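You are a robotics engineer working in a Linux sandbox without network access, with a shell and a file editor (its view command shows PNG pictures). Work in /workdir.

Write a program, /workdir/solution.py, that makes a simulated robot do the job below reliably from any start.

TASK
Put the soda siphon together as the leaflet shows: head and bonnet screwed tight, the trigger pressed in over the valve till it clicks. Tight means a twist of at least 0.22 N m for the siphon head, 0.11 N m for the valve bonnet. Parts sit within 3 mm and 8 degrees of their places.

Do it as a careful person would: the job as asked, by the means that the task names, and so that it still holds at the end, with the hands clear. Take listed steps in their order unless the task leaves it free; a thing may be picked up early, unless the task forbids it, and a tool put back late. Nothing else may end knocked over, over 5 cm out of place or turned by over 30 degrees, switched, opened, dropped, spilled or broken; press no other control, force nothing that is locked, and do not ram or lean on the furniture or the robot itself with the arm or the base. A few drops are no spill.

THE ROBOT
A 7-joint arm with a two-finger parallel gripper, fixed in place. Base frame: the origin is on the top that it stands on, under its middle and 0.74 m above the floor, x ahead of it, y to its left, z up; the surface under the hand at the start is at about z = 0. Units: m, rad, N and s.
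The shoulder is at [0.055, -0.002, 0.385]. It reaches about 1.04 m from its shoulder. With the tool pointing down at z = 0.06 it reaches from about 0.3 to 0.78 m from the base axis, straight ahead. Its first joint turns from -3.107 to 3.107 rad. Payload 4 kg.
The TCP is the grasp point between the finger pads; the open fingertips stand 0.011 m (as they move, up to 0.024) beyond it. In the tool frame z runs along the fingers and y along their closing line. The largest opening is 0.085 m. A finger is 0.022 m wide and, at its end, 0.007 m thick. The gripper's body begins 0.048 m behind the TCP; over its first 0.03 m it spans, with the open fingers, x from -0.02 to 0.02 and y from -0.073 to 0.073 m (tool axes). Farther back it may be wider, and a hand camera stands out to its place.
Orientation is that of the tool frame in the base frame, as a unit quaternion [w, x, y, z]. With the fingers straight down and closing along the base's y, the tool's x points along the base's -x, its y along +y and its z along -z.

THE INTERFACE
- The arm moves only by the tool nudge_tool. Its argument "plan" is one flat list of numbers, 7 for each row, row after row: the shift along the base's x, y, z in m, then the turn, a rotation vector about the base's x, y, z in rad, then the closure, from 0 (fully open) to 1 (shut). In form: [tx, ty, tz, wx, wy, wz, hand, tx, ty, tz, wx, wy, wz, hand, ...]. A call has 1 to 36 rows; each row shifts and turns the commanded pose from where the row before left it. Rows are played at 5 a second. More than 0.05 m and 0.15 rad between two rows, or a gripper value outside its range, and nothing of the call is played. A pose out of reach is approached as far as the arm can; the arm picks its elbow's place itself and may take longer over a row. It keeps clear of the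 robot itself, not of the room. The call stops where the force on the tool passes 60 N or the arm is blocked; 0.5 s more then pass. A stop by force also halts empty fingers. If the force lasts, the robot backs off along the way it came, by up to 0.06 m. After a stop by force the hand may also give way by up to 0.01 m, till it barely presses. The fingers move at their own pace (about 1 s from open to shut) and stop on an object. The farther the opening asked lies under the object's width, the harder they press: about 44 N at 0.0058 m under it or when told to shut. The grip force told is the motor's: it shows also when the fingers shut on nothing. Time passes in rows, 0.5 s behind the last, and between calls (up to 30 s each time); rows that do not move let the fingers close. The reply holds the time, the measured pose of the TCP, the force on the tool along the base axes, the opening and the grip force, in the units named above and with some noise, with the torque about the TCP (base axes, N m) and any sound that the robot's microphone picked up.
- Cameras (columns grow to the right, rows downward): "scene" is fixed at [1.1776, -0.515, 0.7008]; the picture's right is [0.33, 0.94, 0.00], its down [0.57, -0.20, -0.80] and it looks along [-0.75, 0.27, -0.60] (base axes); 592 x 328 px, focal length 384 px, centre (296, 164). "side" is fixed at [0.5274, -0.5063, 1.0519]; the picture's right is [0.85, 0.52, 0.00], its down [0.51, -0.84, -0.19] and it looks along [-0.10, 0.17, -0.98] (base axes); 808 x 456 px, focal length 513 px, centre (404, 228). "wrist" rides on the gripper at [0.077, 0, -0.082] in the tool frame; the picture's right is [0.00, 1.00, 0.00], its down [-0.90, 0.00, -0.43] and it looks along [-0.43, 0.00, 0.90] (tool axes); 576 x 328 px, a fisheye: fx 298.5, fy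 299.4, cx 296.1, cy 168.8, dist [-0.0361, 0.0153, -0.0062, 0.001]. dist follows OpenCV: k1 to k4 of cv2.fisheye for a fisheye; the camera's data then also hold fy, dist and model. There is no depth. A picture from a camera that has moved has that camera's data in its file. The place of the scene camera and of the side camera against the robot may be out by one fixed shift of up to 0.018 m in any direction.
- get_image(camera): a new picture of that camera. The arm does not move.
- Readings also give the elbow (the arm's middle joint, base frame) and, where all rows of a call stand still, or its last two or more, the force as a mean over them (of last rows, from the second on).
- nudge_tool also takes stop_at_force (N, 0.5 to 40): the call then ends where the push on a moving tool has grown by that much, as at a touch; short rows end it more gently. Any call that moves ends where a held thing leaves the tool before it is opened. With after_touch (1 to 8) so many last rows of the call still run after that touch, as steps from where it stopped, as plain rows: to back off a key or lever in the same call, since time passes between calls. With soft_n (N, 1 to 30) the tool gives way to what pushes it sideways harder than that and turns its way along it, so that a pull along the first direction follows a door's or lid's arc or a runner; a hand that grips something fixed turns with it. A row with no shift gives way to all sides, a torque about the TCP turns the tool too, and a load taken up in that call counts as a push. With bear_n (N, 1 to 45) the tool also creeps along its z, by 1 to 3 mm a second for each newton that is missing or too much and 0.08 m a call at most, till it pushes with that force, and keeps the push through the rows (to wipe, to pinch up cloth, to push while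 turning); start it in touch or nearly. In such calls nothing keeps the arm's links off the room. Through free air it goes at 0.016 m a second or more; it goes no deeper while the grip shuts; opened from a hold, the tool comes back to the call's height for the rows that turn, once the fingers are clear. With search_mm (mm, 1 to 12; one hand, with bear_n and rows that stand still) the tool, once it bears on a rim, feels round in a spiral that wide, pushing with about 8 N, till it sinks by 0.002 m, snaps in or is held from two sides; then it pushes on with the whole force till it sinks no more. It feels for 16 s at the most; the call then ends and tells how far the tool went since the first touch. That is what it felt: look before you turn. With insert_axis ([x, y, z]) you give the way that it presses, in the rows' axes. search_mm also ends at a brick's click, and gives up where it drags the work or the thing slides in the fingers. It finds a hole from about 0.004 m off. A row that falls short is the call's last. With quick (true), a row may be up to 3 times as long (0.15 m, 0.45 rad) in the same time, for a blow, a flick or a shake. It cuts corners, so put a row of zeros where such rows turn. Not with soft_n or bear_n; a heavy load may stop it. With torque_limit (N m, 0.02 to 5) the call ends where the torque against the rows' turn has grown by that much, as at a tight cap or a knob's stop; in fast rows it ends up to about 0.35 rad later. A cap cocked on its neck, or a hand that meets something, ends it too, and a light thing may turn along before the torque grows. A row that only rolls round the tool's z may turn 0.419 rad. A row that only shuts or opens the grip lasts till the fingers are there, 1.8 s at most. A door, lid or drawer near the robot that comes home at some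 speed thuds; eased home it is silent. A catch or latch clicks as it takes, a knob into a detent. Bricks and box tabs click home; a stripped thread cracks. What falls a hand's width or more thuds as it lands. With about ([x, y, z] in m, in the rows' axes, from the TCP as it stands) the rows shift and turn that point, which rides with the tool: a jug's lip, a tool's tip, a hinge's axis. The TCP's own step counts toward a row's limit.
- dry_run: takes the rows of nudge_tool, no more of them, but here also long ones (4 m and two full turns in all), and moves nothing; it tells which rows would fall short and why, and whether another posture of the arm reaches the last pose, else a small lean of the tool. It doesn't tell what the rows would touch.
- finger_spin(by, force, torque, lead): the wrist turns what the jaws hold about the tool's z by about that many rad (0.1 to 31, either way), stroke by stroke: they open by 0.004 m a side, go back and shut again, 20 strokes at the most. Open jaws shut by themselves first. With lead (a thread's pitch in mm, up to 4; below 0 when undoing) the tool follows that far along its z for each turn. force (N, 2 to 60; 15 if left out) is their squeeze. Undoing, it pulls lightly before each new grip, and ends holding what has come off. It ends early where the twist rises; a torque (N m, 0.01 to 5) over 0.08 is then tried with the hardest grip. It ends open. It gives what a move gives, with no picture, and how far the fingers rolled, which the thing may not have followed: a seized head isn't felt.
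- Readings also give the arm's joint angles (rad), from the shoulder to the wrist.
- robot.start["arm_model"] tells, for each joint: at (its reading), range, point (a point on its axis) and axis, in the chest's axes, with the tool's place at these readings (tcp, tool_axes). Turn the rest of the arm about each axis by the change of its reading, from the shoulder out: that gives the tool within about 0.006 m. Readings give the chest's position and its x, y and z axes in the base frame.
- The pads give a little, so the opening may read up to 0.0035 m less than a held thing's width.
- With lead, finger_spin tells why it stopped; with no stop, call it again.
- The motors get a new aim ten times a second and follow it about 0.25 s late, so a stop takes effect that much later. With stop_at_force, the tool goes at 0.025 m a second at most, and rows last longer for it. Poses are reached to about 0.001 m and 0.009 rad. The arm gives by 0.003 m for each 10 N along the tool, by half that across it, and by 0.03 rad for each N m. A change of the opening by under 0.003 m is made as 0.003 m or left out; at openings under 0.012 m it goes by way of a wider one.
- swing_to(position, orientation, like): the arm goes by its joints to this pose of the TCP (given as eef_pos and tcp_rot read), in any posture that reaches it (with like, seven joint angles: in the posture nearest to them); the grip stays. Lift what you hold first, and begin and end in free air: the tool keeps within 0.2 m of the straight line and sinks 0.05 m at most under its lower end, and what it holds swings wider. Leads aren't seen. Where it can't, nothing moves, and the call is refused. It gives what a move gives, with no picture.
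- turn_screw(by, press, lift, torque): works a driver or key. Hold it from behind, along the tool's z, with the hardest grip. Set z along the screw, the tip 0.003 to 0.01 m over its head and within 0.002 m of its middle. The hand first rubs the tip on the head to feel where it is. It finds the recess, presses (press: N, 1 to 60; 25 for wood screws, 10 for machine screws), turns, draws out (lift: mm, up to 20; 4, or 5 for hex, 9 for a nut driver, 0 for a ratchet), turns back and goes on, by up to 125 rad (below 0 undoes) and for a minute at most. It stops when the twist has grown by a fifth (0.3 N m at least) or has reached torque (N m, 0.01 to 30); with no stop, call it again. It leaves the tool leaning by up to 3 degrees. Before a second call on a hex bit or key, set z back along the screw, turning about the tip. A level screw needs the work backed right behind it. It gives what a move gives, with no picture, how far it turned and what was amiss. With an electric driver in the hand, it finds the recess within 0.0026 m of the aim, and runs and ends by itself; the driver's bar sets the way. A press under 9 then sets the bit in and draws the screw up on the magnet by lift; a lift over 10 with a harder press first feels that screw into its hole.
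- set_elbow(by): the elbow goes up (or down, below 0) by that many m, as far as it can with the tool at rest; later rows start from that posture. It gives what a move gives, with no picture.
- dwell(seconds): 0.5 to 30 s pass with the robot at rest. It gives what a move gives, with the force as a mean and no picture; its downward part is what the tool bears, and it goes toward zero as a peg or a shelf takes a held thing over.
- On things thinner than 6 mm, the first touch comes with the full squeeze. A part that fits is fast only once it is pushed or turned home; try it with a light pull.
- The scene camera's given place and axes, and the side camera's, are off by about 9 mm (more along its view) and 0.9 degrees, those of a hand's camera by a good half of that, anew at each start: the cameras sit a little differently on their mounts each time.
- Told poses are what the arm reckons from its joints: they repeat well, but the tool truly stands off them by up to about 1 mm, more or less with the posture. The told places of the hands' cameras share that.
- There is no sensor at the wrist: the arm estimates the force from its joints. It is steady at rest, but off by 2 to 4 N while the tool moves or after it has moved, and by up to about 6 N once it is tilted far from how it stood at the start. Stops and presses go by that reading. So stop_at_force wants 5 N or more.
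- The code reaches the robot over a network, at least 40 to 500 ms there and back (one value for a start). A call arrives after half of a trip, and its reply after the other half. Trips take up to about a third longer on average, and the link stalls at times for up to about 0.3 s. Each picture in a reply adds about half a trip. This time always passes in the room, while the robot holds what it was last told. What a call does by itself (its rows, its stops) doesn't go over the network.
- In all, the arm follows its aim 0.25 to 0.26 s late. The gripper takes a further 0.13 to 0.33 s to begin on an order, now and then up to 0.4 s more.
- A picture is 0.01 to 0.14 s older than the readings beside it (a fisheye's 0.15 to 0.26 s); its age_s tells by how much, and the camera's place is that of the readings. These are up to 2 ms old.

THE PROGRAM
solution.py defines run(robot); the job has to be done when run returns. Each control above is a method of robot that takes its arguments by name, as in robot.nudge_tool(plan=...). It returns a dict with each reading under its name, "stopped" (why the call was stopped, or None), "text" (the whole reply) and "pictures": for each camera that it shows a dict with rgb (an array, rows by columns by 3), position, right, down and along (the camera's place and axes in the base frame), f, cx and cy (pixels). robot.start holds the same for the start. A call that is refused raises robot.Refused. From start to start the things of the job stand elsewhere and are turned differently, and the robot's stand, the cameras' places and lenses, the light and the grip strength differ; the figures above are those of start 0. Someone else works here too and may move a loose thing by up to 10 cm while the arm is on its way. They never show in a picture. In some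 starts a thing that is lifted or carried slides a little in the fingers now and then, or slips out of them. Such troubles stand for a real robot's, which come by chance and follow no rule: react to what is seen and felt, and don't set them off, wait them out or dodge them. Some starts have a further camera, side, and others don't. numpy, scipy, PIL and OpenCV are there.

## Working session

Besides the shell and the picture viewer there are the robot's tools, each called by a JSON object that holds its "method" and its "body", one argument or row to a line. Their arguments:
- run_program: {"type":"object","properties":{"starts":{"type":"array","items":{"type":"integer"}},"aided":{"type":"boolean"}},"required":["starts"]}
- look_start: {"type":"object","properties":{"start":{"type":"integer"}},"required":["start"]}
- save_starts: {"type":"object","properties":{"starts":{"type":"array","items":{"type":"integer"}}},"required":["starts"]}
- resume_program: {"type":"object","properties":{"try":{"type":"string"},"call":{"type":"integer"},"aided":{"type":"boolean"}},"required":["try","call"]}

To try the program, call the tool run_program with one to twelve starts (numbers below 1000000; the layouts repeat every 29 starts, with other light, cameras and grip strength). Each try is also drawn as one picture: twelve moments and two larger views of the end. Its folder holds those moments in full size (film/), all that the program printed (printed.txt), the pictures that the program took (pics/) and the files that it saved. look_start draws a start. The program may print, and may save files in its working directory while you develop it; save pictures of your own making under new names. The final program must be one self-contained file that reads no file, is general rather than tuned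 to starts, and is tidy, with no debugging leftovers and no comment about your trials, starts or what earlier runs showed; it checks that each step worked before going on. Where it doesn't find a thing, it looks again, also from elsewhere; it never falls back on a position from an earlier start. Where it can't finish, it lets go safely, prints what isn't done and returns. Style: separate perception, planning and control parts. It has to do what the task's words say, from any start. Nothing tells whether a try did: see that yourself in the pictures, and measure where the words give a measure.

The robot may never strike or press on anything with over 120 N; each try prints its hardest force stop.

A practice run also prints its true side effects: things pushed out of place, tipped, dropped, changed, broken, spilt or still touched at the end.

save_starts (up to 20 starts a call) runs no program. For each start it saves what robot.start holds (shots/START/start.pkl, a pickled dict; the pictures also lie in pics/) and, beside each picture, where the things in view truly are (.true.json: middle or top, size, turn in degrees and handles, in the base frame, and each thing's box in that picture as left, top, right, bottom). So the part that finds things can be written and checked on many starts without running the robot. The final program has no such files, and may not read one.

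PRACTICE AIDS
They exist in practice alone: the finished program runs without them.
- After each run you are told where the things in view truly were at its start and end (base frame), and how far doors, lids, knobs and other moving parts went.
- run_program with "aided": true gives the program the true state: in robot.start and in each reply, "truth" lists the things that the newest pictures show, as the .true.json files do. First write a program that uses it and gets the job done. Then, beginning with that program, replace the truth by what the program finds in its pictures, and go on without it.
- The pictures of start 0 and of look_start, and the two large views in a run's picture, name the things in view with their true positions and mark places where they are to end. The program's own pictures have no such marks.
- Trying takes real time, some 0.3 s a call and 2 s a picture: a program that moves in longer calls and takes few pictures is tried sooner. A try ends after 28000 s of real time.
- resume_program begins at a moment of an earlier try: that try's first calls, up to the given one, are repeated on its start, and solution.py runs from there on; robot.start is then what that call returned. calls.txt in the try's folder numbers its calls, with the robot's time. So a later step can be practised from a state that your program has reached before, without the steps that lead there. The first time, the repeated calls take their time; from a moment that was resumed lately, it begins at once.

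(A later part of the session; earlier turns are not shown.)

```bash
cd /workdir && cat src/c2_finding.py
```

```text
class Clues:
    """What some views tell about a shape that is sought, leaving out what other things cover."""

    def __init__(self, shape, views, others=(), grounds=()):
        """The grounds are things that the shape may lie on; they cover it only where they stand in front."""
        self.shape, self.views, self.grounds, self.screens = shape, views, grounds, [*others, *grounds]
        self.known, self.maps = [], []
        for view in views:
            covered = np.zeros(view.rgb.shape[:2], np.uint8)
            for other in others:
                if (other.middle - view.eye) @ view.pose[:3, 2] > 0:
                    view.silhouette(other.shape.solids, other.pose, covered)
            known = (view.unblocked > cv2.dilate(covered, np.ones((3, 3), np.uint8))).astype(np.float32)
            self.known.append(known)
            self.maps.append({colour: view.evidence(colour) * known for colour in shape.samples})

    def blobs(self, colour, height):
        """Where patches of a colour, of a size that suits the shape, meet a level plane."""
        area, places = 4 * np.prod(np.sort(self.shape.half)[:2]), []
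        for view, maps in zip(self.views, self.maps):
            patches = cv2.morphologyEx((maps[colour] > 0.2).astype(np.uint8), cv2.MORPH_CLOSE, np.ones((3, 3)))
            _, _, stats, centres = cv2.connectedComponentsWithStats(patches)
            points = view.on_plane(centres[1:], height)
            sizes = stats[1:, cv2.CC_STAT_AREA] * (np.linalg.norm(points - view.eye, axis=1) / view.focal[0]) ** 2
            good = (stats[1:, cv2.CC_STAT_AREA] > 5) & (sizes > 0.08 * area) & (sizes < 40 * self.shape.radius ** 2)
            places += list(points[good])
        return places

    def fill(self, poses, nearest=5):
        """For each of an array of poses, how well the colours there bear the shape out."""
        middles = poses[..., :3, :3] @ self.shape.middle + poses[..., :3, 3]
        middle = middles.reshape(-1, 3).mean(axis=0)
        worth = np.array([(0.1 + view.shows(middle[None])[0]) / view.pixel_size(middle) ** 2 for view in self.views])
        total, seen = 0, 0
        for i in np.argsort(-worth)[:nearest]:
            view = self.views[i]
            for colour, points in self.shape.samples.items():
                placed = points @ np.swapaxes(poses[..., :3, :3], -1, -2) + poses[..., None, :3, 3]
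                pixels = view.project(placed.reshape(-1, len(points), 3))
                total += view.sample(self.maps[i][colour], pixels).sum(axis=1) * worth[i]
                seen += (0.2 + 0.8 * view.sample(self.known[i], pixels)).sum(axis=1) * worth[i]
        return (total / seen).reshape(poses.shape[:-2])

    def cover(self, poses):
        """For each of an array of poses, how much of the shape's colour its outlines take in, and how little else."""
        solid, total = self.shape.solids[0], np.zeros(poses.shape[:-2])
        corners = solid.corners @ np.swapaxes(poses[..., :3, :3], -1, -2) + poses[..., None, :3, 3]
        for view, maps in zip(self.views, self.maps):
            small = cv2.resize(maps[solid.colour], None, fx=0.25, fy=0.25, interpolation=cv2.INTER_AREA)
            pixels = np.clip(view.project(corners) / 4, -500, 500).astype(np.int32)
            for index in np.ndindex(total.shape):
                mask = cv2.fillConvexPoly(np.zeros(small.shape, np.uint8), cv2.convexHull(pixels[index]), 1)
                total[index] += np.vdot(small, mask)
        return total

    def climb(self, poses, score, leaning=False):
        """The poses, each slid and turned on its top to where it scores best, and their scores."""
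        poses, radius = np.array(poses), self.shape.radius
        for step in radius * np.array([0.4, 0.3, 0.2, 0.15, 0.1, 0.07, 0.05, 0.03] if not leaning else
                                      [0.2, 0.2, 0.15, 0.15, 0.1, 0.1, 0.07, 0.07, 0.05, 0.05, 0.03, 0.03]):
            around = np.tile(np.eye(4), (len(poses), 1, 1))
            around[:, :3, 3] = poses[:, :3, :3] @ self.shape.middle + poses[:, :3, 3]
            moves = [np.eye(4)] + [shift(step * heading(a)) for a in circle(6)]
            moves += [turn(Z, sign * step / radius) for sign in (1, -1)]
            if leaning:
                moves += [shift(0, 0, sign * step / 2) for sign in (1, -1)]
                moves += [turn(heading(a), step / radius) for a in circle(6)]
            tried = around[:, None] @ np.array(moves) @ (np.linalg.inv(around) @ poses)[:, None]
            scores = score(tried)
            poses = tried[np.arange(len(poses)), scores.argmax(axis=1)]
        return poses, scores.max(axis=1)

    def best_views(self, thing, count):
        points = apply(thing.pose, np.vstack(list(self.shape.samples.values())))
        worth = [view.sample(known, view.project(points)[None]).mean() ** 2 / view.pixel_size(thing.middle)
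                 for view, known in zip(self.views, self.known)]
        return [i for i in np.argsort(worth)[::-1][:count] if worth[i] > 0.15 * max(worth)]

    def in_sight(self, thing, view, pixels):
        """For each pixel of a thing's outline, whether no ground stands in front of the thing there."""
        stride = 1 + len(pixels) // 500
        rays = view.rays(pixels[::stride])
        nearest = np.full(len(rays), np.inf)
        for ground in self.grounds:
            if ground.is_near(view.eye, rays):
                nearest = np.minimum(nearest, ground.depths(view.eye, rays))
        return np.repeat(thing.depths(view.eye, rays) <= nearest + 2 * MM, stride)[:len(pixels)]

    def colour_match(self, thing):
        """Near 1 where a thing fills its outline with its colours, and they don't spill over it."""
        inside, outside, area, rim = 0, 0, 1, 1
        for i in self.best_views(thing, 4):
            view, maps, known = self.views[i], self.maps[i], self.known[i]
            values, whole = np.full(known.shape, -1, np.float32), np.zeros(known.shape, np.uint8)
            for colour in maps:
                mask = view.silhouette([solid for solid in self.shape.solids if solid.colour == colour], thing.pose)
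                values, whole = np.where(mask, np.maximum(values, maps[colour]), values), whole | mask
            ring = cv2.dilate(whole, np.ones((13, 13), np.uint8)) > cv2.dilate(whole, np.ones((5, 5), np.uint8))
            seen = self.in_sight(thing, view, np.argwhere(whole)[:, ::-1])
            inside += values[whole > 0] @ seen
            area += (0.2 + 0.8 * known[whole > 0] * seen).sum()
            outside += np.max([maps[colour][ring] for colour in maps], axis=0).clip(0).sum()
            rim += known[ring].sum()
        return inside / area - 2 * outside / rim

    def quality(self, thing):
        """Well over 1 for a thing that is truly there, by its colours and its edges."""
        views = [self.views[i] for i in self.best_views(thing, 4)]
        return self.colour_match(thing) + self.shape.shine + edge_match(thing, views, self.screens) if views else -1.0

    def shortlist(self, seeds, count, score):
        """The likeliest poses, from lists of first guesses, one list for each place."""
        climbs = [self.climb(poses, score) for poses in seeds]
        matches = [self.colour_match(Thing(self.shape, poses[fills.argmax()])) for poses, fills in climbs]
        return [T for i in np.argsort(matches)[::-1][:3] if matches[i] > max(matches) - 0.35
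                for T in distinct(*climbs[i], self.shape, count)]

    def refine(self, T, spread, count=4):
        thing = Thing(self.shape, T)
        views = [self.views[i] for i in self.best_views(thing, count)]
        wide = [6, 4] if self.shape.radius > 0.07 else []
        return fit(thing, views, spread, wide + [3, 2, 2, 1.5, 1, 1], self.screens) if views else thing

    def polish(self, thing):
        """The best of the fits that start round a thing, as a fit may lock onto the wrong side of a rim."""
        fits = [self.refine(shift(3 * MM * heading(azimuth)) @ thing.pose, FLAT) for azimuth in circle(6)]
        return max([thing, *fits], key=self.quality)


def distinct(poses, scores, shape, count):
    """The best-scored poses, leaving out those that put the shape much where a better one does."""
    points, kept = np.vstack(list(shape.samples.values())), []
    for i in np.argsort(scores)[::-1]:
        placed = apply(poses[i], points)
        gaps = [np.linalg.norm(placed[:, None] - apply(T, points), axis=2).min(axis=1).max() for T in kept
                if T[2, :3] @ poses[i][2, :3] > 0.5]
        if min(gaps, default=1) > 0.25 * shape.radius + 2 * MM:
            kept.append(poses[i])
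        if len(kept) == count:
            break
    return kept


def spaced(places, gap):
    kept = []
    for place in places:
        if all(np.linalg.norm(place[:2] - other[:2]) > gap for other in kept):
            kept.append(place)
    return kept


class Table:
    """A map of where the views have shown the bare table."""

    CELL, CORNER, CELLS = 5 * MM, np.array([-0.4, -1.0]), (400, 340)

    def __init__(self):
        rows, columns = np.indices(self.CELLS)
        self.points = np.dstack([self.CORNER[0] + columns * self.CELL, self.CORNER[1] + rows * self.CELL, 0 * rows])
        self.bare, self.outline = np.zeros(self.CELLS, bool), None

    def update(self, views, screens):
        for view in views:
            covered = np.zeros(view.rgb.shape[:2], np.uint8)
            for thing in screens:
                view.silhouette(thing.shape.solids, thing.pose, covered)
            bare = ((view.evidence("table") > 0.5) & (view.unblocked > covered)).astype(np.uint8)
            steep = np.linalg.norm(self.points - view.eye, axis=2) < 2.2 * view.eye[2]
            self.bare |= steep & (view.sample(cv2.erode(bare, np.ones((3, 3))), view.project(self.points)) > 0)

    def trace(self):
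        """Draws the outline round what has been seen of the table."""
        solid = cv2.morphologyEx(self.bare.astype(np.uint8), cv2.MORPH_OPEN, np.ones((5, 5)))
        _, labels, stats, _ = cv2.connectedComponentsWithStats(solid)
        areas = stats[1:, cv2.CC_STAT_AREA]
        large = 1 + np.flatnonzero(areas > max(0.02 / self.CELL ** 2, 0.2 * areas.max(initial=0)))
        if len(large):
            self.outline = cv2.convexHull(self.points[np.isin(labels, large)][:, :2].astype(np.float32))

    def side_toward(self, direction):
        """The outward normal of that side of the table which faces most nearly in a direction."""
        angle = radians(cv2.minAreaRect(self.outline)[2])
        return max((heading(angle + quarter) for quarter in circle(4)), key=lambda normal: normal @ direction)

    def bare_share(self, point, radius):
        """How much of the ground round a point has been seen to be bare table."""
        near = np.hypot(self.points[..., 0] - point[0], self.points[..., 1] - point[1]) < radius
        return self.bare[near].sum() / max(near.sum(), 1)

    def depth(self, point):
        """How far inside the table's edge a point lies."""
        if self.outline is None:
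            return 1.0
        return cv2.pointPolygonTest(self.outline, (float(point[0]), float(point[1])), True)


PLAUSIBLE, SURE = 0.55, 0.9
FLAT = np.array([5 * MM, 5 * MM, 0, 0, 0, 0.15])
LEANING = np.array([5 * MM, 5 * MM, 4 * MM, 0.15, 0.15, 0.15])


class Finder:
    """Finds the fixtures and the parts in views."""

    def __init__(self, world):
        self.world, self.table = world, world.table

    def clues(self, name, shape, views, among=False):
        """The clues to a thing that stands apart from the others, or among them so that it may be in front of any."""
        others = {other: thing for other, thing in self.world.things.items() if other != name}
        grounds = list(others) if among else [board for board in BOARDS if board in others and name in PARTS]
        return Clues(shape, views, [others[other] for other in others if other not in grounds],
                     [others[ground] for ground in grounds])

    def fixture(self, name, views, places=None):
        """A fixture that stands on the table, and its quality."""
        shape = FIXTURES[name]
        clues = self.clues(name, shape, views)
        if places is None:
            places = [place for place in clues.blobs(shape.solids[0].colour, shape.solids[0].vertices[:, 2].mean())
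                      if self.table.depth(place) > 0 and 0.1 < hypot(*place[:2]) < 1.1]
        seeds = [[shift(*place[:2], 0) @ turn(Z, yaw) for yaw in ([0] if shape is BOTTLE else circle(8))]
                 for place in spaced(places, 0.5 * shape.radius)]
        poses = clues.shortlist(seeds, 2, clues.cover if shape is LEAFLET else clues.fill)
        poses += [turned(T, pi * Z) for T in poses if name in BOARDS]
        things = [clues.refine(T, FLAT * [4, 4, 0, 0, 0, 1]) for T in poses]
        return max(((thing, clues.quality(thing)) for thing in things), key=lambda pair: pair[1],
                   default=(None, -1))

    def tops(self, place, reach):
        """The heights of the tops within reach of a place."""
        heights = {0.0}
        for board in (self.world.things[name] for name in BOARDS if name in self.world.things):
            beyond = (np.abs(apply(inverse(board.pose), place)) - board.shape.half)[:2].max()
            if beyond < -reach:
                return {BOARD_TOP}
            if beyond < reach:
                heights.add(BOARD_TOP)
        return heights

    def may_lean(self, name, thing):
        """Whether something stands near enough for the thing to lean on it."""
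        box = thing.pose @ shift(thing.shape.middle)
        return self.world.box_clearance(box, np.zeros((1, 3)), thing.shape.half[None], skip=(name,)) < 6 * MM

    def part(self, part, views, near=None, radius=0.15, avoid=()):
        """A loose part, anywhere on the table or within a radius of a point, and its quality."""
        shape = part.shape
        clues = self.clues(part.name, shape, views)

        def allowed(place):
            return (self.table.depth(place) > -0.01 and (near is None or distance(place[:2], near[:2]) < radius)
                    and all(distance(place[:2], other[:2]) > 20 * MM for other in avoid)
                    and hypot(*place[:2]) > 0.17 and self.table.bare_share(place, 0.09) > 0.2)

        places = [place for place in clues.blobs(shape.solids[-1].colour, 15 * MM) if allowed(place)]
        poses = clues.shortlist([[shift(*place[:2], top) @ turn(Z, yaw) @ shape.resting(up)
                                  for top in self.tops(place, shape.radius) for up in part.rests
                                  for yaw in ([0] if part.is_round and abs(up[2]) == 1 else circle(12))]
                                 for place in spaced(places, 0.5 * shape.radius)], 5, clues.fill)
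        things = [clues.refine(T, FLAT) for T in poses]
        if part.name in BOARD_SEATS and "tube board" in self.world.things:
            seat = self.world.things["tube board"].pose @ BOARD_SEATS[part.name]
            things += [clues.refine(seat, FLAT)] if allowed(seat[:3, 3]) else []
        if things:
            likeliest = max(things, key=clues.quality)
            things[things.index(likeliest)] = clues.polish(likeliest)
        ranked = sorted(((clues.quality(thing), thing) for thing in things), key=lambda pair: -pair[0])
        known = [thing.pose for name, thing in self.world.things.items() if name == part.name]
        for _, thing in ranked[:3]:
            if self.may_lean(part.name, thing):
                nearby = [T for T in known if distance(apply(T, shape.middle), thing.middle) < 10 * MM]
                for T in (thing.pose, clues.climb([thing.pose], clues.fill, leaning=True)[0][0], *nearby):
                    leaning = clues.refine(clues.refine(T, LEANING).pose, LEANING)
                    if np.abs((leaning.pose - thing.pose)[2]) @ [*shape.half, 1] > 2 * MM:
                        ranked.append((clues.quality(leaning) - 0.05, leaning))
        ranked.sort(key=lambda pair: -pair[0])
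        if near is not None and len(views) > 1 and ranked and ranked[0][0] < SURE + 0.25:
            middles = spaced([thing.middle for _, thing in ranked if self.may_lean(part.name, thing)], shape.radius)
            ranked += [self.propped(part, views, middle) for middle in middles if distance(middle, near) < 0.05]
        quality, thing = max(ranked, key=lambda pair: pair[0], default=(-1, None))
        return self.right_way_round(thing, clues) if thing and shape is BONNET else thing, quality

    def propped(self, part, views, middle):
        """Quality and pose of a part that lies about a point, propped up at any angle by what stands there."""
        shape, clues = part.shape, self.clues(part.name, part.shape, views, among=True)
        seeds = [shift(middle) @ pose(axes) @ shift(-shape.middle)
                 for axes in Rotation.random(80 if part.is_round else 400, random_state=0).as_matrix()]
        poses, fills = clues.climb([shift(0, 0, max(0, -shape.lowest(T))) @ T for T in seeds], clues.fill, leaning=True)
        things = [clues.refine(clues.refine(T, LEANING).pose, LEANING) for T in distinct(poses, fills, shape, 12)]
        return max(((clues.quality(thing) - 0.1, thing) for thing in things), key=lambda pair: pair[0])

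    @staticmethod
    def right_way_round(thing, clues):
        """A thing or its reverse, whichever has more of its mouths along edges of the views."""
        views = [clues.views[i] for i in clues.best_views(thing, 4)]
        return max(thing, replace(thing, pose=thing.shape.reversed(thing.pose)),
                   key=lambda one: sum((Edges(view, one, 1, clues.screens).weights - 0.4).sum() for view in views))

    @staticmethod
    def in_hand(part, expected, pads, view):
        """A held part, which may have slid along the pads or turned between them. The pads are a tool pose."""
        shape, clues, held = part.shape, Clues(part.shape, [view]), inverse(pads) @ expected

        def slides(poses):
            moves = inverse(pads) @ np.asarray(poses) @ inverse(held)
            return np.stack([moves[..., 0, 3] / (4 * MM), moves[..., 2, 3] / (4 * MM), moves[..., 0, 2] / 0.1], axis=-1)

        def merit(thing):
            """A part slides downward more readily than any other way."""
            slide, down = slides(thing.pose), -pads[2, :3:2]
            sunk = max(slide[:2] @ down, 0)
            oddness = hypot(sunk, 3.5 * distance(slide[:2], sunk * down), slide[2])
            return edge_match(thing, [view]) + 0.3 * clues.colour_match(thing) - 0.03 * oddness

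        grid = itertools.product(np.linspace(-8, 8, 13) * MM, np.linspace(-4, 8, 7) * MM, np.linspace(-0.21, 0.21, 7))
        poses = np.array([pads @ shift(x, 0, z) @ turn(Y, angle) @ held for x, z, angle in grid])
        steps, guesses = slides(poses), []
        for i in np.argsort(0.03 * np.linalg.norm(steps, axis=1) - outline_contrast(shape, expected, poses, view)):
            if len(guesses) < 8 and all(np.abs(steps[i] - steps[j]).max() > 0.6 for j in guesses):
                guesses.append(i)
        sight = pose(axes_along(apply(expected, shape.middle) - view.eye, pads[:3, 0]), pads[:3, 3])
        tight, loose = np.r_[mm(1, 0.3, 0.35), 0.015, 0.04, 0.015], np.r_[mm(2, 0.3, 2), 0.015, 0.06, 0.015]
        near = fit(Thing(shape, expected), [view], tight, (4, 3, 2, 1.5, 1, 1), frame=sight)
        far = max((fit(Thing(shape, T), [view], loose, (3, 2, 1.5, 1, 1), frame=pads)
                   for T in [expected, *poses[guesses]]), key=merit)
        return far if merit(far) > merit(near) + (0.02 if part.name in ("head", "bonnet", "trigger") else 0.2) else near

    def on_siphon(self, part, place, views, least):
        """A part at its place on the siphon, or resting over it. None if no fit has the least quality."""
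        clues = self.clues(part.name, part.shape, views, among=True)
        spread = np.array([1.5 * MM, 1.5 * MM, 3 * MM, 0.06, 0.06, 0 if part.is_round else 0.12])
        guesses = [shift(0, 0, height - place[2, 3]) @ place for height in {part.seat, part.release, part.entry}]
        if part.name == "head":
            cores = [fit(Thing(HEAD_CORE, T), views, spread, (3, 2, 2, 1.5, 1, 1), clues.screens) for T in guesses]
            things = [self.head_round(max(cores, key=lambda core: edge_match(core, views, clues.screens)), clues)]
        else:
            things = [clues.refine(T, spread) for T in guesses]
        best = max(things, key=clues.quality)
        if clues.quality(best) < SURE or tilt_of(best.pose) > radians(5):
            yaws = circle(1 if part.is_round else 8)
            cocked = self.cocked([T @ turn(Z, yaw) for T in (best.pose, *guesses) for yaw in yaws], clues)
            if part.name == "head":
                cocked = clues.refine(self.head_round(cocked, clues).pose, LEANING)
            best = cocked if clues.quality(cocked) > max(clues.quality(best) + 0.05, SURE) else best
        return best if clues.quality(best) > least else None

    @staticmethod
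    def cocked(guesses, clues):
        """The best fit among the poses that lean away from some guesses."""
        seeds = [turned(T, 0.55 * heading(azimuth)) for T in guesses for azimuth in circle(8)]
        poses = distinct(*clues.climb(seeds, clues.fill, leaning=True), clues.shape, 4)
        return max((clues.refine(clues.refine(T, LEANING).pose, LEANING) for T in [guesses[0], *poses]),
                   key=clues.quality)

    @staticmethod
    def head_round(core, clues):
        """The whole head, turned about its round core so that its spout and socket are where the views have them."""
        poses = np.array([core.pose @ turn(Z, yaw) for yaw in circle(60)])
        qualities = np.array([clues.quality(Thing(HEAD, T)) for T in poses])
        peaks = np.flatnonzero((qualities >= np.roll(qualities, 1)) & (qualities >= np.roll(qualities, -1)))
        spread = np.array([0.5 * MM, 0.5 * MM, 1 * MM, 0.02, 0.02, 0.3])
        heads = [fit(Thing(HEAD, poses[i]), clues.views, spread, (3, 2, 2, 1.5, 1, 1), clues.screens, poses[i])
                 for i in sorted(peaks, key=lambda i: -qualities[i])[:4]]
        return max(heads, key=lambda head: clues.quality(head) + 0.15 * head.pose[:3, 0] @ core.pose[:3, 0])

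    def in_valve(self, part, place, views):
        """The stem or the spring in the head, or None. Both are told by where the stem's brass rod shows."""
        def blueness(radius, low, high):
            """Along the near side of a stretch of the axis. The least of any view, as shiny brass may look grey."""
            least = np.inf
            for view in views:
                toward = unit((view.eye - place[:3, 3]) * [1, 1, 0])
                line = place[:3, 3] * [1, 1, 0] + radius * toward + np.linspace(low * Z, high * Z, 6)
                lines = line + np.multiply.outer(mm(-1, 0, 1), np.cross(Z, toward))[:, None]
                least = min(least, view.sample(view.hues, view.project(lines))[..., 1].mean(axis=1).min())
            return least

        mouth = PARTS["stem"].entry
        foot, tip = blueness(*mm(5.2, 202.5, 206)) < 0, blueness(*mm(3.2, 211, 220)) < -0.2
        heights = {("stem", True, True): part.seat, ("spring", False, True): part.seat, ("spring", False, False): mouth}
        height = heights.get((part.name, foot, tip))
        return height and Thing(part.shape, shift(0, 0, height - place[2, 3]) @ place)
```

```bash
cd /workdir && cat src/e2_lookout.py; ls tmp/*.txt
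```

```text
class Lookout:
    """Takes the hand camera round, and keeps the world up to date with what it sees."""

    ASLANT, CLOSE, WIDE = (0.16, (0.7, 0.5, 0.9)), (0.18, (0.5, 0.3, 0.7)), (0.36, (0.25, 0.45))
    SURVEY = [(-0.27, -0.03), (0.27, -0.03)]
    FARTHER = [(0, -0.14), (0, 0.1), (-0.3, 0.2), (0.3, 0.2), (-0.48, -0.1), (0.48, -0.1), (-0.5, 0.2), (0.5, 0.2)]

    def __init__(self, arm, mover, planner):
        self.arm, self.mover, self.planner, self.world = arm, mover, planner, planner.world
        self.finder, self.mount = Finder(self.world), np.eye(4)
        self.bench = None       # under the bottle, its y axis toward the wall

    def view(self):
        return View(self.arm.picture("wrist"), self.mount, Thing(finger_shape(self.arm.width), self.arm.pose))

    def views_from(self, poses):
        """A view from each of the tool poses that can be reached."""
        views = []
        for T in poses:
            with suppress(Setback):
                self.mover.travel(T)
                views.append(self.view())
        return views

    def look_at(self, target, gap, slants, count, skip=(), views=()):
        """Some views, and this many more of a point, from unlike directions; from farther off if need be."""
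        arm, views = self.arm, list(views)
        for _ in range(count):
            others = [unit(view.eye - target) for view in views]
            choices = (self.planner.viewpoints(target, gap + more, slants, arm.joints, arm.width, others, skip)
                       for more in (0, 0.05, 0.1, 0.16))
            for T, posture in (choice for ranked in choices for choice in itertools.islice(ranked, 3)):
                with suppress(Setback):
                    self.mover.travel(T, posture)
                    views.append(self.view())
                    break
        return views

    def look_round(self, middle, height, side_step=0):
        """Views down on a point, from all round it."""
        outward = atan2(middle[1], middle[0])
        yaws = np.radians([135, 45, -45, -135]) * (1 if self.arm.joints[6] > 0 else -1)
        return self.views_from(shift(*middle[:2], height) @ pointing_down(outward + yaw) @ shift(0, side * side_step, 0)
                               for yaw, side in zip(yaws, (1, -1, 1, -1)))

    def bottle_guesses(self):
        """Where the bottle seems to stand: in the first pictures, then in new ones to all sides from higher up."""
        def best(views):
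            found = sorted((self.finder.fixture("bottle", [view]) for view in views), key=lambda pair: -pair[1])
            return spaced([thing.middle for thing, quality in found if quality > PLAUSIBLE], 0.1)

        start = self.arm.robot.start
        yield from best(View(picture) for picture in start["pictures"].values())
        for yaw in circle(6):
            views = self.views_from([shift(*start["eef_pos"][:2], 0.45) @ pointing_down(yaw)])
            yield from best([*views, View(self.arm.picture("scene"))])

    def find_siphon(self):
        """Finds the bottle and its holder, and by them how the hand camera sits. Gives the views."""
        for guess in self.bottle_guesses():
            views = self.look_round(guess, 0.34, side_step=0.06)
            found = [(view, *self.finder.fixture("bottle", [view])) for view in views]
            places = {view: thing.pose[:3, 3] for view, thing, quality in found if quality > SURE}
            if len(places) >= 3:
                break
        else:
            raise Setback("the bottle wasn't found")
        middle = np.mean(list(places.values()), axis=0)
        self.mount = shift(np.mean([(middle - place) @ view.pose[:3, :3] for view, place in places.items()], axis=0))
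        bottle = self.world.things["bottle"] = Thing(BOTTLE, shift(middle))
        self.mount = calibrate([bottle], views, self.mount, (6, 4, 3, 2, 1.5))
        holder = self.world.things["holder"] = self.finder.fixture("holder", views, [bottle.middle])[0]
        self.mount = calibrate([bottle, holder], views, self.mount, (3, 2, 1.5, 1, 1))
        return views

    def find_leaflet(self, views):
        """Finds the leaflet: the tallest thing on the table, with the wall behind it."""
        bottle, table = self.world.things["bottle"], self.world.table
        for azimuth in circle(6):
            table.update(views, [])
            table.trace()
            leaflet, quality = self.finder.fixture("leaflet", views)
            if quality > SURE and table.outline is not None:
                self.world.things["leaflet"] = replace(leaflet, slack=4 * MM)
                self.world.unknown_below = BOTTLE.vertices[:, 2].max()
                self.place_wall()
                return
            views = views + self.views_from([shift(bottle.middle + 0.3 * Z) @ pointing_down(azimuth)])
        raise Setback("the leaflet wasn't found")

    def place_wall(self):
        """Puts the wall along the table's edge behind the leaflet."""
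        things, table = self.world.things, self.world.table
        table.trace()
        normal = table.side_toward(things["leaflet"].pose[:3, 1])
        ground = np.vstack([table.outline[:, 0], apply(things["leaflet"].pose, LEAFLET.vertices)[:, :2]])
        self.world.wall = normal, (ground @ normal[:2]).max()
        self.bench = shift(things["bottle"].pose[:3, 3]) @ turn(Z, atan2(-normal[0], normal[1]))

    def spots(self, offsets):
        """Places on the table at some offsets from the bottle, but for those at the robot's foot."""
        places = (apply(self.bench, [*offset, 0]) for offset in offsets)
        return [place for place in places if hypot(*place[:2]) > 0.2]

    def look_over(self, place):
        """Wide views of a place on the table."""
        views = self.look_at(place + 30 * MM * Z, *self.WIDE, 2, skip=[*PARTS, *BOARDS])
        self.world.table.update(views, [self.world.things["leaflet"]])
        return views

    def survey(self):
        """Finds everything on the table."""
        things = self.world.things
        views = self.find_siphon()
        self.find_leaflet(views)
        views += self.look_round(things["bottle"].middle, 0.205)
        for spot in self.spots(self.SURVEY):
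            views += self.look_over(spot)
        self.place_wall()
        self.mount = calibrate([things["bottle"], things["holder"]], views, self.mount, (2, 1.5, 1, 1, 1))
        if edge_match(things["bottle"], views, [things["holder"]]) < 0.5:
            raise Setback("the hand camera's pictures don't agree on the bottle")
        for spot in self.spots(self.FARTHER):
            if self.note_boards(views):
                break
            views += self.look_over(spot)
        for name in ("tube", "head", "trigger", "bonnet", "seal", "stem", "spring"):
            self.note(PARTS[name], views)
        self.world.unknown_below = 0

    def note_boards(self, views):
        """Puts the boards in the world, the surer one first so that it isn't taken for the other. True for both."""
        things = self.world.things
        for name in BOARDS:
            things.pop(name, None)
        for _ in BOARDS:
            found = {name: self.finder.fixture(name, views) for name in BOARDS if name not in things}
            name, (board, quality) = max(found.items(), key=lambda item: item[1][1])
            if quality < SURE:
                return False
            things[name] = replace(board, slack=2 * MM)
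        return True

    def note(self, part, views, near=None, radius=0.15, avoid=()):
        """Puts a loose part in the world where it seems to lie, or takes it out. Gives the quality."""
        thing, quality = self.finder.part(part, views, near, radius, avoid) if views else (None, -1)
        self.world.forget(part.name)
        if quality > PLAUSIBLE:
            self.world.things[part.name] = replace(thing, slack=3 * MM)
        return quality

    def locate(self, part, loose):
        """Finds a loose part anew and exactly, and checks on the other loose ones round it.

        It looks first where the part was last known, then where it was last dropped, then all over the table.
        """
        things, mistakes = self.world.things, []
        spots = self.spots(self.SURVEY + self.FARTHER)
        last = things[part.name].middle if part.name in things else self.arm.last_drop
        for spot in [None, last * [1, 1, 0], *sorted(spots, key=lambda spot: distance(spot, last))]:
            if spot is not None:
                self.note(part, self.look_over(spot), avoid=mistakes)
            for _ in range(3):
                if part.name not in things:
                    break
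                guess = things[part.name].middle
                views = self.look_at(guess, *self.CLOSE, 2, skip=(part.name, *BOARDS))
                if views and self.settle(part, views, guess):
                    self.refresh([other for other in loose if other is not part], views, guess)
                    self.world.doubtful.clear()
                    return things[part.name]
                if part.name not in things:
                    mistakes.append(guess)
        raise Lost("it wasn't found")

    def settle(self, part, views, guess):
        """Whether close views leave no doubt of where a part lies. If not, it is noted where it seems to be."""
        things = self.world.things
        quality, least = self.note(part, views, guess), SURE
        if PLAUSIBLE < quality < SURE + 0.15 and distance(things[part.name].middle, guess) < 0.04:
            views = self.look_at(things[part.name].middle, *self.CLOSE, 1, (part.name, *BOARDS), views)
            quality, least = self.note(part, views, guess), PLAUSIBLE
        if quality > least and distance(things[part.name].middle, guess) < 0.05:
            return True
        if self.note(part, views[-1:], guess) < SURE:
            self.world.forget(part.name)
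        return False

    def refresh(self, parts, views, middle):
        """Checks on those of some parts that were lying near a point."""
        for part in parts:
            thing = self.world.things.get(part.name)
            if thing and distance(thing.middle, middle) < 0.12:
                clues = self.finder.clues(part.name, part.shape, views)
                if clues.best_views(thing, 1) and clues.quality(clues.refine(thing.pose, FLAT)) < PLAUSIBLE:
                    self.note(part, views, thing.middle)

    def confirm(self, part):
        """The pose of a part that the hand is about to take, as seen from where the hand is."""
        known = self.world.things[part.name]
        clues = self.finder.clues(part.name, part.shape, [self.view()])
        seen = clues.refine(known.pose, np.array([1 * MM, 1 * MM, 0, 0, 0, 0.02]))
        is_there = clues.quality(seen) > PLAUSIBLE or edge_match(seen, clues.views, clues.screens) > 0.5
        if not is_there or distance(seen.middle, known.middle) > 4 * MM:
            raise Setback("it no longer lies where it was seen")
        self.world.things[part.name] = seen
        return seen.pose

    def held(self, view):
        """The part in the hand, where a view shows it."""
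        arm = self.arm
        return self.finder.in_hand(arm.grip.part, arm.held, arm.pose @ shift(0, 0, fingertip(arm.width) - 6 * MM), view)

    def drift(self, name, views, screens=()):
        """How far a thing stands from its known place, as the hand sees it now."""
        thing = self.world.things[name]
        screens = [*screens, *(other for other in self.world.things.values() if other is not thing)]
        spread = np.array([0.8 * MM, 0.8 * MM, 0.2 * MM, 0, 0, 0])
        return fit(thing, views, spread, (3, 2, 1.5, 1, 1), screens).middle - thing.middle

    def inspect(self, part, place):
        """Looks whether a part is on the siphon. Puts it in the world as it is seen there, or takes it out."""
        things, views, in_valve = self.world.things, [], part.name in ("stem", "spring")
        top = apply(place, part.shape.vertices[:, 2].max() * Z)
        for least in (SURE + 0.1, PLAUSIBLE):
            views = self.look_at(top, *self.ASLANT, 3 if in_valve else 2, list(things), views)
            if not views:
                raise Setback("the siphon can't be looked at")
            if part.name in ("bonnet", "trigger"):
                self.refit_head(views)
            if in_valve:
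                thing = self.finder.in_valve(part, place, views)
            else:
                thing = self.finder.on_siphon(part, place, views, least)
            if thing:
                things[part.name] = replace(thing, slack=0)
                self.world.doubtful.clear()
                return thing
        self.world.forget(part.name)
        return None

    def refit_head(self, views):
        """Follows the head, which turns a little with the bottle in its holder."""
        things = self.world.things
        screens = [thing for name, thing in things.items() if name != "head"]
        spread = np.array([0.5 * MM, 0.5 * MM, 0, 0, 0, 0.1])
        guesses = [Thing(HEAD, things["head"].pose @ turn(Z, yaw), 0) for yaw in np.radians([0, -7, -14, -21, 7])]
        fits = [fit(guess, views, spread, (4, 3, 2, 1.5, 1, 1), screens, guess.pose) for guess in guesses]
        things["head"] = max(fits, key=lambda head: edge_match(head, views, screens))
tmp/a.txt
tmp/a_old.txt
tmp/b.txt
tmp/cov_a.txt
tmp/cov_b.txt
tmp/cov_board.txt
tmp/cov_new.txt
tmp/cov_old.txt
tmp/cov_trig.txt
tmp/ev_new.txt
tmp/ev_old.txt
tmp/ln_old.txt
tmp/o1.txt
tmp/o2.txt
tmp/p1_new.txt
tmp/p2_after.txt
tmp/p2_before.txt
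tmp/p4.txt
tmp/rl.txt
tmp/rl2.txt
tmp/rl3.txt
tmp/rl4.txt
```

```bash
cd /workdir && cat src/e3_job.py
```

```text
class Fitter:
    """Picks parts up and sets them into their places."""

    def __init__(self, arm, mover, lookout):
        self.arm, self.mover, self.lookout, self.world = arm, mover, lookout, lookout.world

    def pick(self, transfer):
        arm, grip, part = self.arm, transfer.grip, transfer.grip.part
        planned = self.world.things[part.name].pose
        arm.set_opening(grip.hold.opening)
        self.mover.travel(transfer.source @ grip.tool @ shift(0, 0, -BACK_OFF), transfer.pick_posture)
        source = self.lookout.confirm(part) @ inverse(planned) @ transfer.source
        is_low = lowest_point(source @ grip.tool, grip.hold.width, margin=0) < part.shape.lowest(source) + 4 * MM
        is_slight = grip.hold.width < 7 * MM or transfer.lift == DRAG_LIFT
        arm.take(source @ grip.tool, grip.hold, BACK_OFF - 10 * MM, skim=is_low and is_slight)
        arm.grip = replace(grip, tool=centred(inverse(source) @ arm.pose, grip.hold))
        del self.world.things[part.name]
        arm.rise(transfer.lift)

    def align(self, target, base):
        """The tool pose that has the held part at a target on a base, by a fresh look at both."""
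        arm, part = self.arm, self.arm.grip.part
        view = self.lookout.view()
        held = self.lookout.held(view)
        arm.grip = replace(arm.grip, tool=inverse(held.pose) @ arm.pose)
        if part.name != "trigger":
            target = pose(turned(held.pose, rotvec_onto(held.pose[:3, 2], target[:3, 2]))[:3, :3], target[:3, 3])
        return shift(self.lookout.drift(base, [view], [held]) if base else 0 * Z) @ target @ arm.grip.tool

    def carry(self, transfer, rise, base):
        """Brings the held part over its target and lines it up. Gives the tool pose that sets it down."""
        arm = self.arm
        self.mover.travel(shift(0, 0, rise) @ transfer.target @ arm.grip.tool, transfer.place_posture)
        for _ in range(3):
            tool = self.align(transfer.target, base)
            above = shift(0, 0, rise) @ tool
            correction = separation(above, arm.pose)
            arm.move(above, step=3 * MM, turn_step=0.04)
            if correction < 2 * MM:
                break
        return tool

    def let_go(self, on_siphon):
        arm, grip = self.arm, self.arm.grip
        self.world.things[grip.part.name] = Thing(grip.part.shape, arm.held, 0 if on_siphon else 3 * MM)
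        withdraw = arm.withdraw_warily if grip.hold.overhung and on_siphon else arm.withdraw
        withdraw(grip.hold.loose, grip.way_out)

    def lay_down(self, transfer):
        """Sets the held part down on the table."""
        self.arm.feel_to(shift(0, 0, -0.5 * MM) @ self.carry(transfer, LAY_RISE, None))
        self.let_go(on_siphon=False)

    def drag(self, transfer):
        """Draws the held part along, just above the table, and sets it down."""
        arm = self.arm
        arm.feel_to(shift((transfer.target - transfer.source)[:3, 3]) @ arm.aim, step=5 * MM, force=8)
        arm.feel_to(shift(0, 0, -max(arm.grip.part.shape.lowest(arm.held), 1 * MM)) @ arm.aim)
        self.let_go(on_siphon=False)

    def insert(self, transfer, base):
        """Lowers the held part onto a base, feeling round for the hole if it catches on the rim."""
        arm, part, entered = self.arm, self.arm.grip.part, 4.5 * MM
        for search in (3, 4, 5):
            tool = self.carry(transfer, part.rise, base)
            short = arm.feel_to(shift(0, 0, -1 * MM) @ tool)
            if short > entered:
                short = arm.feel_to(shift(0, 0, -1 * MM) @ tool, force=7)
            if short > entered:
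                arm.bear_down(8, 2, search_mm=search)
                left = arm.pose[2, 3] - tool[2, 3]
                short = arm.feel_to(shift(0, 0, -1 * MM) @ tool) if entered < left < short - 10 * MM else left
            if short < entered:
                return self.let_go(on_siphon=True)
            arm.rise(tool[2, 3] + part.rise - arm.pose[2, 3])
        raise Setback("it doesn't go in")


class Fastener:
    """Presses and screws home the parts that have been set on the siphon, working from straight above."""

    WRIST_LIMIT = 2.75
    HEAD_PITCH = 2 * MM
    HEAD_LEAD = radians(22)     # how far a head turns past the yaw that it was started at

    def __init__(self, arm, mover, lookout, handler):
        self.arm, self.mover, self.lookout, self.handler = arm, mover, lookout, handler
        self.planner, self.world = handler.planner, lookout.world
        self.head_started = False

    def come_over(self, point, opening, yaws, twist=0):
        """Brings the hand over a point, with room for a twist of the wrist. Gives the tool pose at the point."""
        arm, choices = self.arm, []
        for yaw in yaws:
            tool = shift(point) @ pointing_down(yaw)
            found = self.planner.posture([tool @ shift(0, 0, -BACK_OFF), tool], arm.joints)
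            if found:
                choices.append((found[0] + 2 * max(0, abs(found[1][6] - twist) - self.WRIST_LIMIT), tool, found[1]))
        if not choices:
            raise Setback("it can't be reached from above")
        _, tool, posture = min(choices, key=lambda choice: choice[0])
        arm.set_opening(opening)
        self.mover.travel(tool @ shift(0, 0, -BACK_OFF), posture)
        return tool

    def press_seal(self):
        """Pushes the seal down the tube's spigot with both fingertips, one of them on its high side."""
        arm, opening, things = self.arm, 16.5 * MM, self.world.things
        height = PARTS["seal"].seat + 2 * SEAL.half[2] + fingertip(opening)
        across = atan2(things["seal"].pose[1, 2], things["seal"].pose[0, 2]) + pi / 2
        tool = self.come_over([*things["bottle"].middle[:2], height], opening, across + circle(2))
        tool = shift(self.lookout.drift("bottle", [self.lookout.view()])) @ tool
        arm.move(shift(0, 0, 24 * MM) @ tool)
        if arm.feel_to(shift(0, 0, -2 * MM) @ tool, force=10) > 3.5 * MM:
            arm.bear_down(20, 2)
        arm.rise(BACK_OFF)

    def press_trigger(self):
        """Pushes on the trigger, over its peg, with the shut fingertips until it clicks."""
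        arm, trigger = self.arm, self.world.things["trigger"]
        top = apply(trigger.pose, TRIGGER.vertices[:, 2].max() * Z)
        tool = self.come_over(top + fingertip(0) * Z, 0, yaw_of(trigger.pose) + circle(4))
        arm.move(shift(0, 0, 12 * MM) @ tool)
        arm.feel_to(shift(0, 0, -6 * MM) @ tool)
        arm.press_to_click()
        arm.rise(BACK_OFF)

    @cached_property
    def head_start(self):
        """The yaw to start the head at, so that it ends where the trigger can be brought to its socket."""
        things, trigger, yaws = self.world.things, PARTS["trigger"], circle(24)
        side_up = np.sign(things["trigger"].pose[2, 1]) if "trigger" in things else 0
        axis, head = shift(*things["bottle"].pose[:2, 3], 0), things.get("head")
        costs = []
        for yaw in yaws:
            things["head"] = Thing(HEAD, axis @ shift(0, 0, PARTS["head"].seat) @ turn(Z, yaw), 0)
            socket = axis @ shift(0, 0, trigger.release) @ turn(Z, yaw) @ shift(TRIGGER_SOCKET)
            costs.append(self.handler.sideways_cost(trigger, socket, self.arm.joints))
        things["head"] = head
        total = 0
        for side, cost in ((1, np.array(costs)), (-1, np.roll(costs, 12))):
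            total = total + (1 if side == side_up else 0.3) * (cost + 0.5 * (np.roll(cost, 1) + np.roll(cost, -1)))
        return yaws[total.argmin()] + self.HEAD_LEAD

    def head_grip(self):
        """Where the TCP is while the fingers have the head by its body."""
        return self.world.things["head"].pose[:3, 3] + (HEAD_BODY.low + fingertip(HEAD_BODY.width)) * Z

    def aim_head(self, angle):
        """Lifts the gripped head off its thread, turns it and sets it on again."""
        arm, head, seated = self.arm, self.world.things["head"], self.arm.aim
        arm.grip = Grip(PARTS["head"], HEAD_BODY, inverse(head.pose) @ arm.pose)
        if arm.feel_to(shift(0, 0, 10 * MM) @ seated, force=12) < 3 * MM:
            head.pose = head.pose @ turn(Z, -arm.roll(angle, 0.13, torque_limit=0.6))
        arm.feel_to(pose(turned(arm.aim, rotvec_onto(arm.aim[:3, 2], -Z))[:3, :3], seated[:3, 3] - 1 * MM * Z))
        arm.grip = None

    def turn_head(self, angle, step, **options):
        """Turns the gripped head clockwise, stroke by stroke. Tells whether the twist stopped it."""
        arm, head = self.arm, self.world.things["head"]
        while angle > 0.05:
            room = self.WRIST_LIMIT + arm.joints[6]
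            if room < min(angle, 1.0):
                tool = shift(self.head_grip()) @ pointing_down(yaw_of(arm.pose) + pi)
                arm.set_opening(HEAD_BODY.opening)
                arm.rise(26 * MM)
                arm.roll(-pi, 0.35)
                arm.take(tool, HEAD_BODY, 22 * MM)
                continue
            done = arm.roll(min(room, angle), step, **options)
            height = max(head.pose[2, 3] - self.HEAD_PITCH * done / (2 * pi), PARTS["head"].seat)
            head.pose = shift(*head.pose[:2, 3], height) @ turn(Z, yaw_of(head.pose) - done)
            if "torque" in arm.stopped:
                return True
            if arm.stopped or done < 0.02:
                raise Setback(f"it doesn't turn ({arm.stopped})")
            angle -= done
        return False

    def screw_head(self):
        """Turns the head down until the twist rises, then slowly on until it is well tight."""
        arm, yaw = self.arm, yaw_of(self.world.things["head"].pose)
        amiss = 0 if self.head_started else wrap(yaw - self.head_start)
        arm.take(self.come_over(self.head_grip(), HEAD_BODY.opening, yaw + circle(2), amiss), HEAD_BODY, 22 * MM)
        with arm.withdrawing(HEAD_BODY.opening):
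            if abs(amiss) > radians(9):
                self.aim_head(amiss)
            self.head_started = True
            for _ in range(4):
                if not self.turn_head(10 * pi, 0.13, bear_n=6, torque_limit=0.45):
                    break
                if self.turn_head(0.8, 0.03, torque_limit=0.6):
                    return
            raise Setback("it doesn't come tight")

    def screw_bonnet(self):
        """Starts the bonnet with a push, then spins it until the twist has stopped two calls running."""
        arm, bonnet = self.arm, self.world.things["bonnet"]
        hold = PARTS["bonnet"].holds[0]
        point = bonnet.pose[:3, 3] + (hold.low + 2 * MM + fingertip(hold.width)) * Z
        arm.take(self.come_over(point, hold.opening, circle(8), pi), hold, 22 * MM)
        with arm.withdrawing(hold.opening):
            arm.roll(min(pi, self.WRIST_LIMIT + arm.joints[6]), 0.13, bear_n=6, torque_limit=0.45)
            stops = 0
            for _ in range(6):
                arm.spin(by=8, force=15, torque=0.18, lead=1)
                stops = stops + 1 if "torque" in arm.stopped else 0
                if stops == 2:
                    return
            raise Setback("it doesn't come tight")


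class Job:
    """The steps of the leaflet."""

    TRIES, SEARCHES = 12, 2
    AWKWARD = 4.5               # the cost of a transfer over which a way by the table may be the safer one

    def __init__(self, robot):
        self.arm, self.world = Arm(robot), World()
        self.planner = Planner(Kinematics(robot.start), self.world)
        self.mover, self.handler = Mover(self.arm, self.planner), Handler(self.planner)
        self.lookout = Lookout(self.arm, self.mover, self.planner)
        self.fitter = Fitter(self.arm, self.mover, self.lookout)
        self.fastener = Fastener(self.arm, self.mover, self.lookout, self.handler)
        self.loose, self.failed_picks = list(PARTS.values()), 0

    @property
    def base(self):
        """What the next part goes onto."""
        return "bottle" if PARTS["head"] in self.loose else "head"

    def place_of(self, part, height):
        T = self.world.things[self.base].pose
        upright = shift(*T[:2, 3], height) @ turn(Z, yaw_of(T))
        return upright @ shift(TRIGGER_SOCKET) if part.name == "trigger" else upright

    def assemble(self):
        self.mover.rise_clear()
        self.lookout.survey()
        for part in PARTS.values():
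            self.mount(part)
            self.loose.remove(part)

    def mount(self, part):
        """Fits a part. Each round begins with where the part is seen to be, and takes it on from there."""
        fasten = {"seal": self.fastener.press_seal, "head": self.fastener.screw_head,
                  "bonnet": self.fastener.screw_bonnet, "trigger": self.fastener.press_trigger}.get(part.name)
        is_screwed = part.name in ("head", "bonnet")
        at_siphon, fastenings, searches = False, 0, 0
        for _ in range(self.TRIES):
            try:
                if self.arm.grip:
                    self.put_aside()
                    at_siphon = False
                state = self.state_of(part) if at_siphon else "loose"
                is_fast = self.arm.clicked if part.name == "trigger" else fastenings or not is_screwed
                if state == "home" and is_fast:
                    return
                at_siphon = True
                if fasten and state in ("home", "set on") and (is_screwed or fastenings < 2):
                    fasten()
                    fastenings += 1
                else:
                    fastenings = 0
                    self.bring(part, seen=state != "loose")
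            except Setback as setback:
                print(f"The {part.name}: {setback}.")
                at_siphon = self.may_be_on_siphon(part, setback)
                searches += isinstance(setback, Lost)
                if searches == self.SEARCHES:
                    break
        raise Setback(f"the {part.name} couldn't be fitted")

    def may_be_on_siphon(self, part, setback):
        """Whether a part was last known near the siphon's top, or is lost altogether."""
        thing = self.world.things.get(part.name)
        if thing is None and not isinstance(setback, Dropped):
            return True
        last = thing.middle if thing else self.arm.last_drop
        return last[2] > 0.1 and distance(last[:2], self.place_of(part, 0)[:2, 3]) < 0.08

    def state_of(self, part):
        """Whether a part is home on the siphon, only set on it, askew on it or loose."""
        seat, known = self.place_of(part, part.seat), self.world.things.get(part.name)
        if known and part.name == "head":
            seat = pose(turn(Z, yaw_of(known.pose))[:3, :3], seat[:3, 3])
        thing = self.lookout.inspect(part, seat)
        if thing is None:
            return "loose"
        if part.name == "trigger":
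            seat = self.place_of(part, part.seat)
            if not self.arm.clicked and abs(rotvec_between(seat, thing.pose)[2]) > radians(5):
                return "askew"
        above_neck = max(0, PARTS["tube"].entry - part.seat) * Z * (part.name == "tube")
        offset, tilt = apply(thing.pose, above_neck) - apply(seat, above_neck), tilt_of(thing.pose)
        if hypot(*offset[:2]) > 3.5 * MM or tilt > part.most_lean or thing.pose[2, 3] > part.highest:
            return "askew"
        if part.name not in ("seal", "trigger"):
            upright = thing.pose[:3, 3] if part.name == "head" else seat[:3, 3] + offset[2] * Z
            self.world.things[part.name] = Thing(part.shape, shift(upright) @ turn(Z, yaw_of(thing.pose)), 0)
        return "home" if offset[2] < 2 * MM and tilt < radians(7) else "set on"

    def bring(self, part, seen):
        """Takes a part to its place on the siphon, by way of the table if no one grip does for both ends."""
        for _ in range(5):
            thing = self.world.things[part.name] if seen else self.lookout.locate(part, self.loose)
            transfer, put = self.next_move(part, thing.pose)
            try:
                self.fitter.pick(transfer)
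                self.failed_picks = 0
                if put is None:
                    return self.fitter.insert(transfer, "bonnet" if part.name == "trigger" else self.base)
                put(transfer)
            except Setback as setback:
                if not isinstance(setback, Dropped):
                    self.handler.misses[transfer.grip.style] += 1
                    self.failed_picks += self.arm.grip is None
                raise
            seen = False
        raise Setback("it doesn't come to lie so that it can be fitted")

    def next_move(self, part, source):
        """The transfer to make next, and how to put the part on the table unless it goes right onto the siphon."""
        for caution in (1, 0.25):
            self.world.caution = caution
            if moves := self.possible_moves(part, source):
                return min(moves, key=lambda move: move[0])[1:]
        raise Setback("no way was found to take it")

    def possible_moves(self, part, source):
        """Costs, transfers and ways to put down: right onto the siphon, by way of the table, or dragging it free."""
        handler, place, near = self.handler, self.place_of(part, part.release), self.arm.joints
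        if part.name == "head":
            place = shift(place[:3, 3]) @ turn(Z, self.fastener.head_start)
        yaws = circle(1 if part.name == "trigger" else 24)
        targets = np.array([place @ turn(Z, yaw) for yaw in yaws])
        direct = handler.transfer(part, source, targets, 0.4 * (yaws > 0) * (part.name == "head"), part.rise, near)
        moves = [(direct.cost, direct, None)] if direct else []
        if (not direct or direct.cost > self.AWKWARD) and (spots := self.free_spots(part)):
            stopover = handler.stopover(part, source, spots, targets, part.rise, near)
            moves += [(stopover.cost + 0.5, stopover, self.fitter.lay_down)] if stopover else []
        if (not moves or self.failed_picks % 3 == 2) and part.shape.lowest(source) < 1.5 * BOARD_TOP:
            dragging = handler.dragging(part, source, near)
            moves += [(0, dragging, self.fitter.drag)] if dragging else []
        return moves

    def free_spots(self, part):
        """Places on the bare table, well within reach and away from its edge, with room for a part and the hand."""
        world, table = self.world, self.world.table
        spots = [radius * heading(azimuth)
                 for radius in np.arange(0.36, 0.68, 0.03) for azimuth in np.arange(-1.6, 1.6, 0.06)]
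        spots = [spot for spot in spots if table.depth(spot) > 0.07 and world.room_at(spot, part) > 0.04
                 and table.bare_share(spot, 0.06) > 0.85]
        return spaced(sorted(spots, key=lambda spot: -world.openness(spot, part)), 0.1)[:6]

    def put_aside(self):
        """Lays the held part down on a free spot."""
        spots = self.free_spots(self.arm.grip.part)[:3]
        transfer = spots and self.handler.laying(self.arm.grip, spots, self.arm.joints)
        if not transfer:
            raise Setback("no way was found to lay it down")
        self.fitter.lay_down(transfer)

    def leave(self):
        """Lays down whatever is held, and takes the hand clear."""
        if self.arm.grip:
            with suppress(Setback):
                self.put_aside()
        if self.arm.grip:
            with suppress(Setback), self.arm.withdrawing(self.arm.grip.hold.opening):
                self.arm.feel_to(shift(0, 0, -self.arm.grip.part.shape.lowest(self.arm.held)) @ self.arm.aim, 8 * MM)
        with suppress(Setback):
            self.mover.rise_clear()


def run(robot):
    job = Job(robot)
    try:
        job.assemble()
        print("The siphon is put together.")
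    except Exception as trouble:
        print(f"Not finished: {trouble}. Still to be fitted: {', '.join(part.name for part in job.loose)}.")
    job.leave()
```

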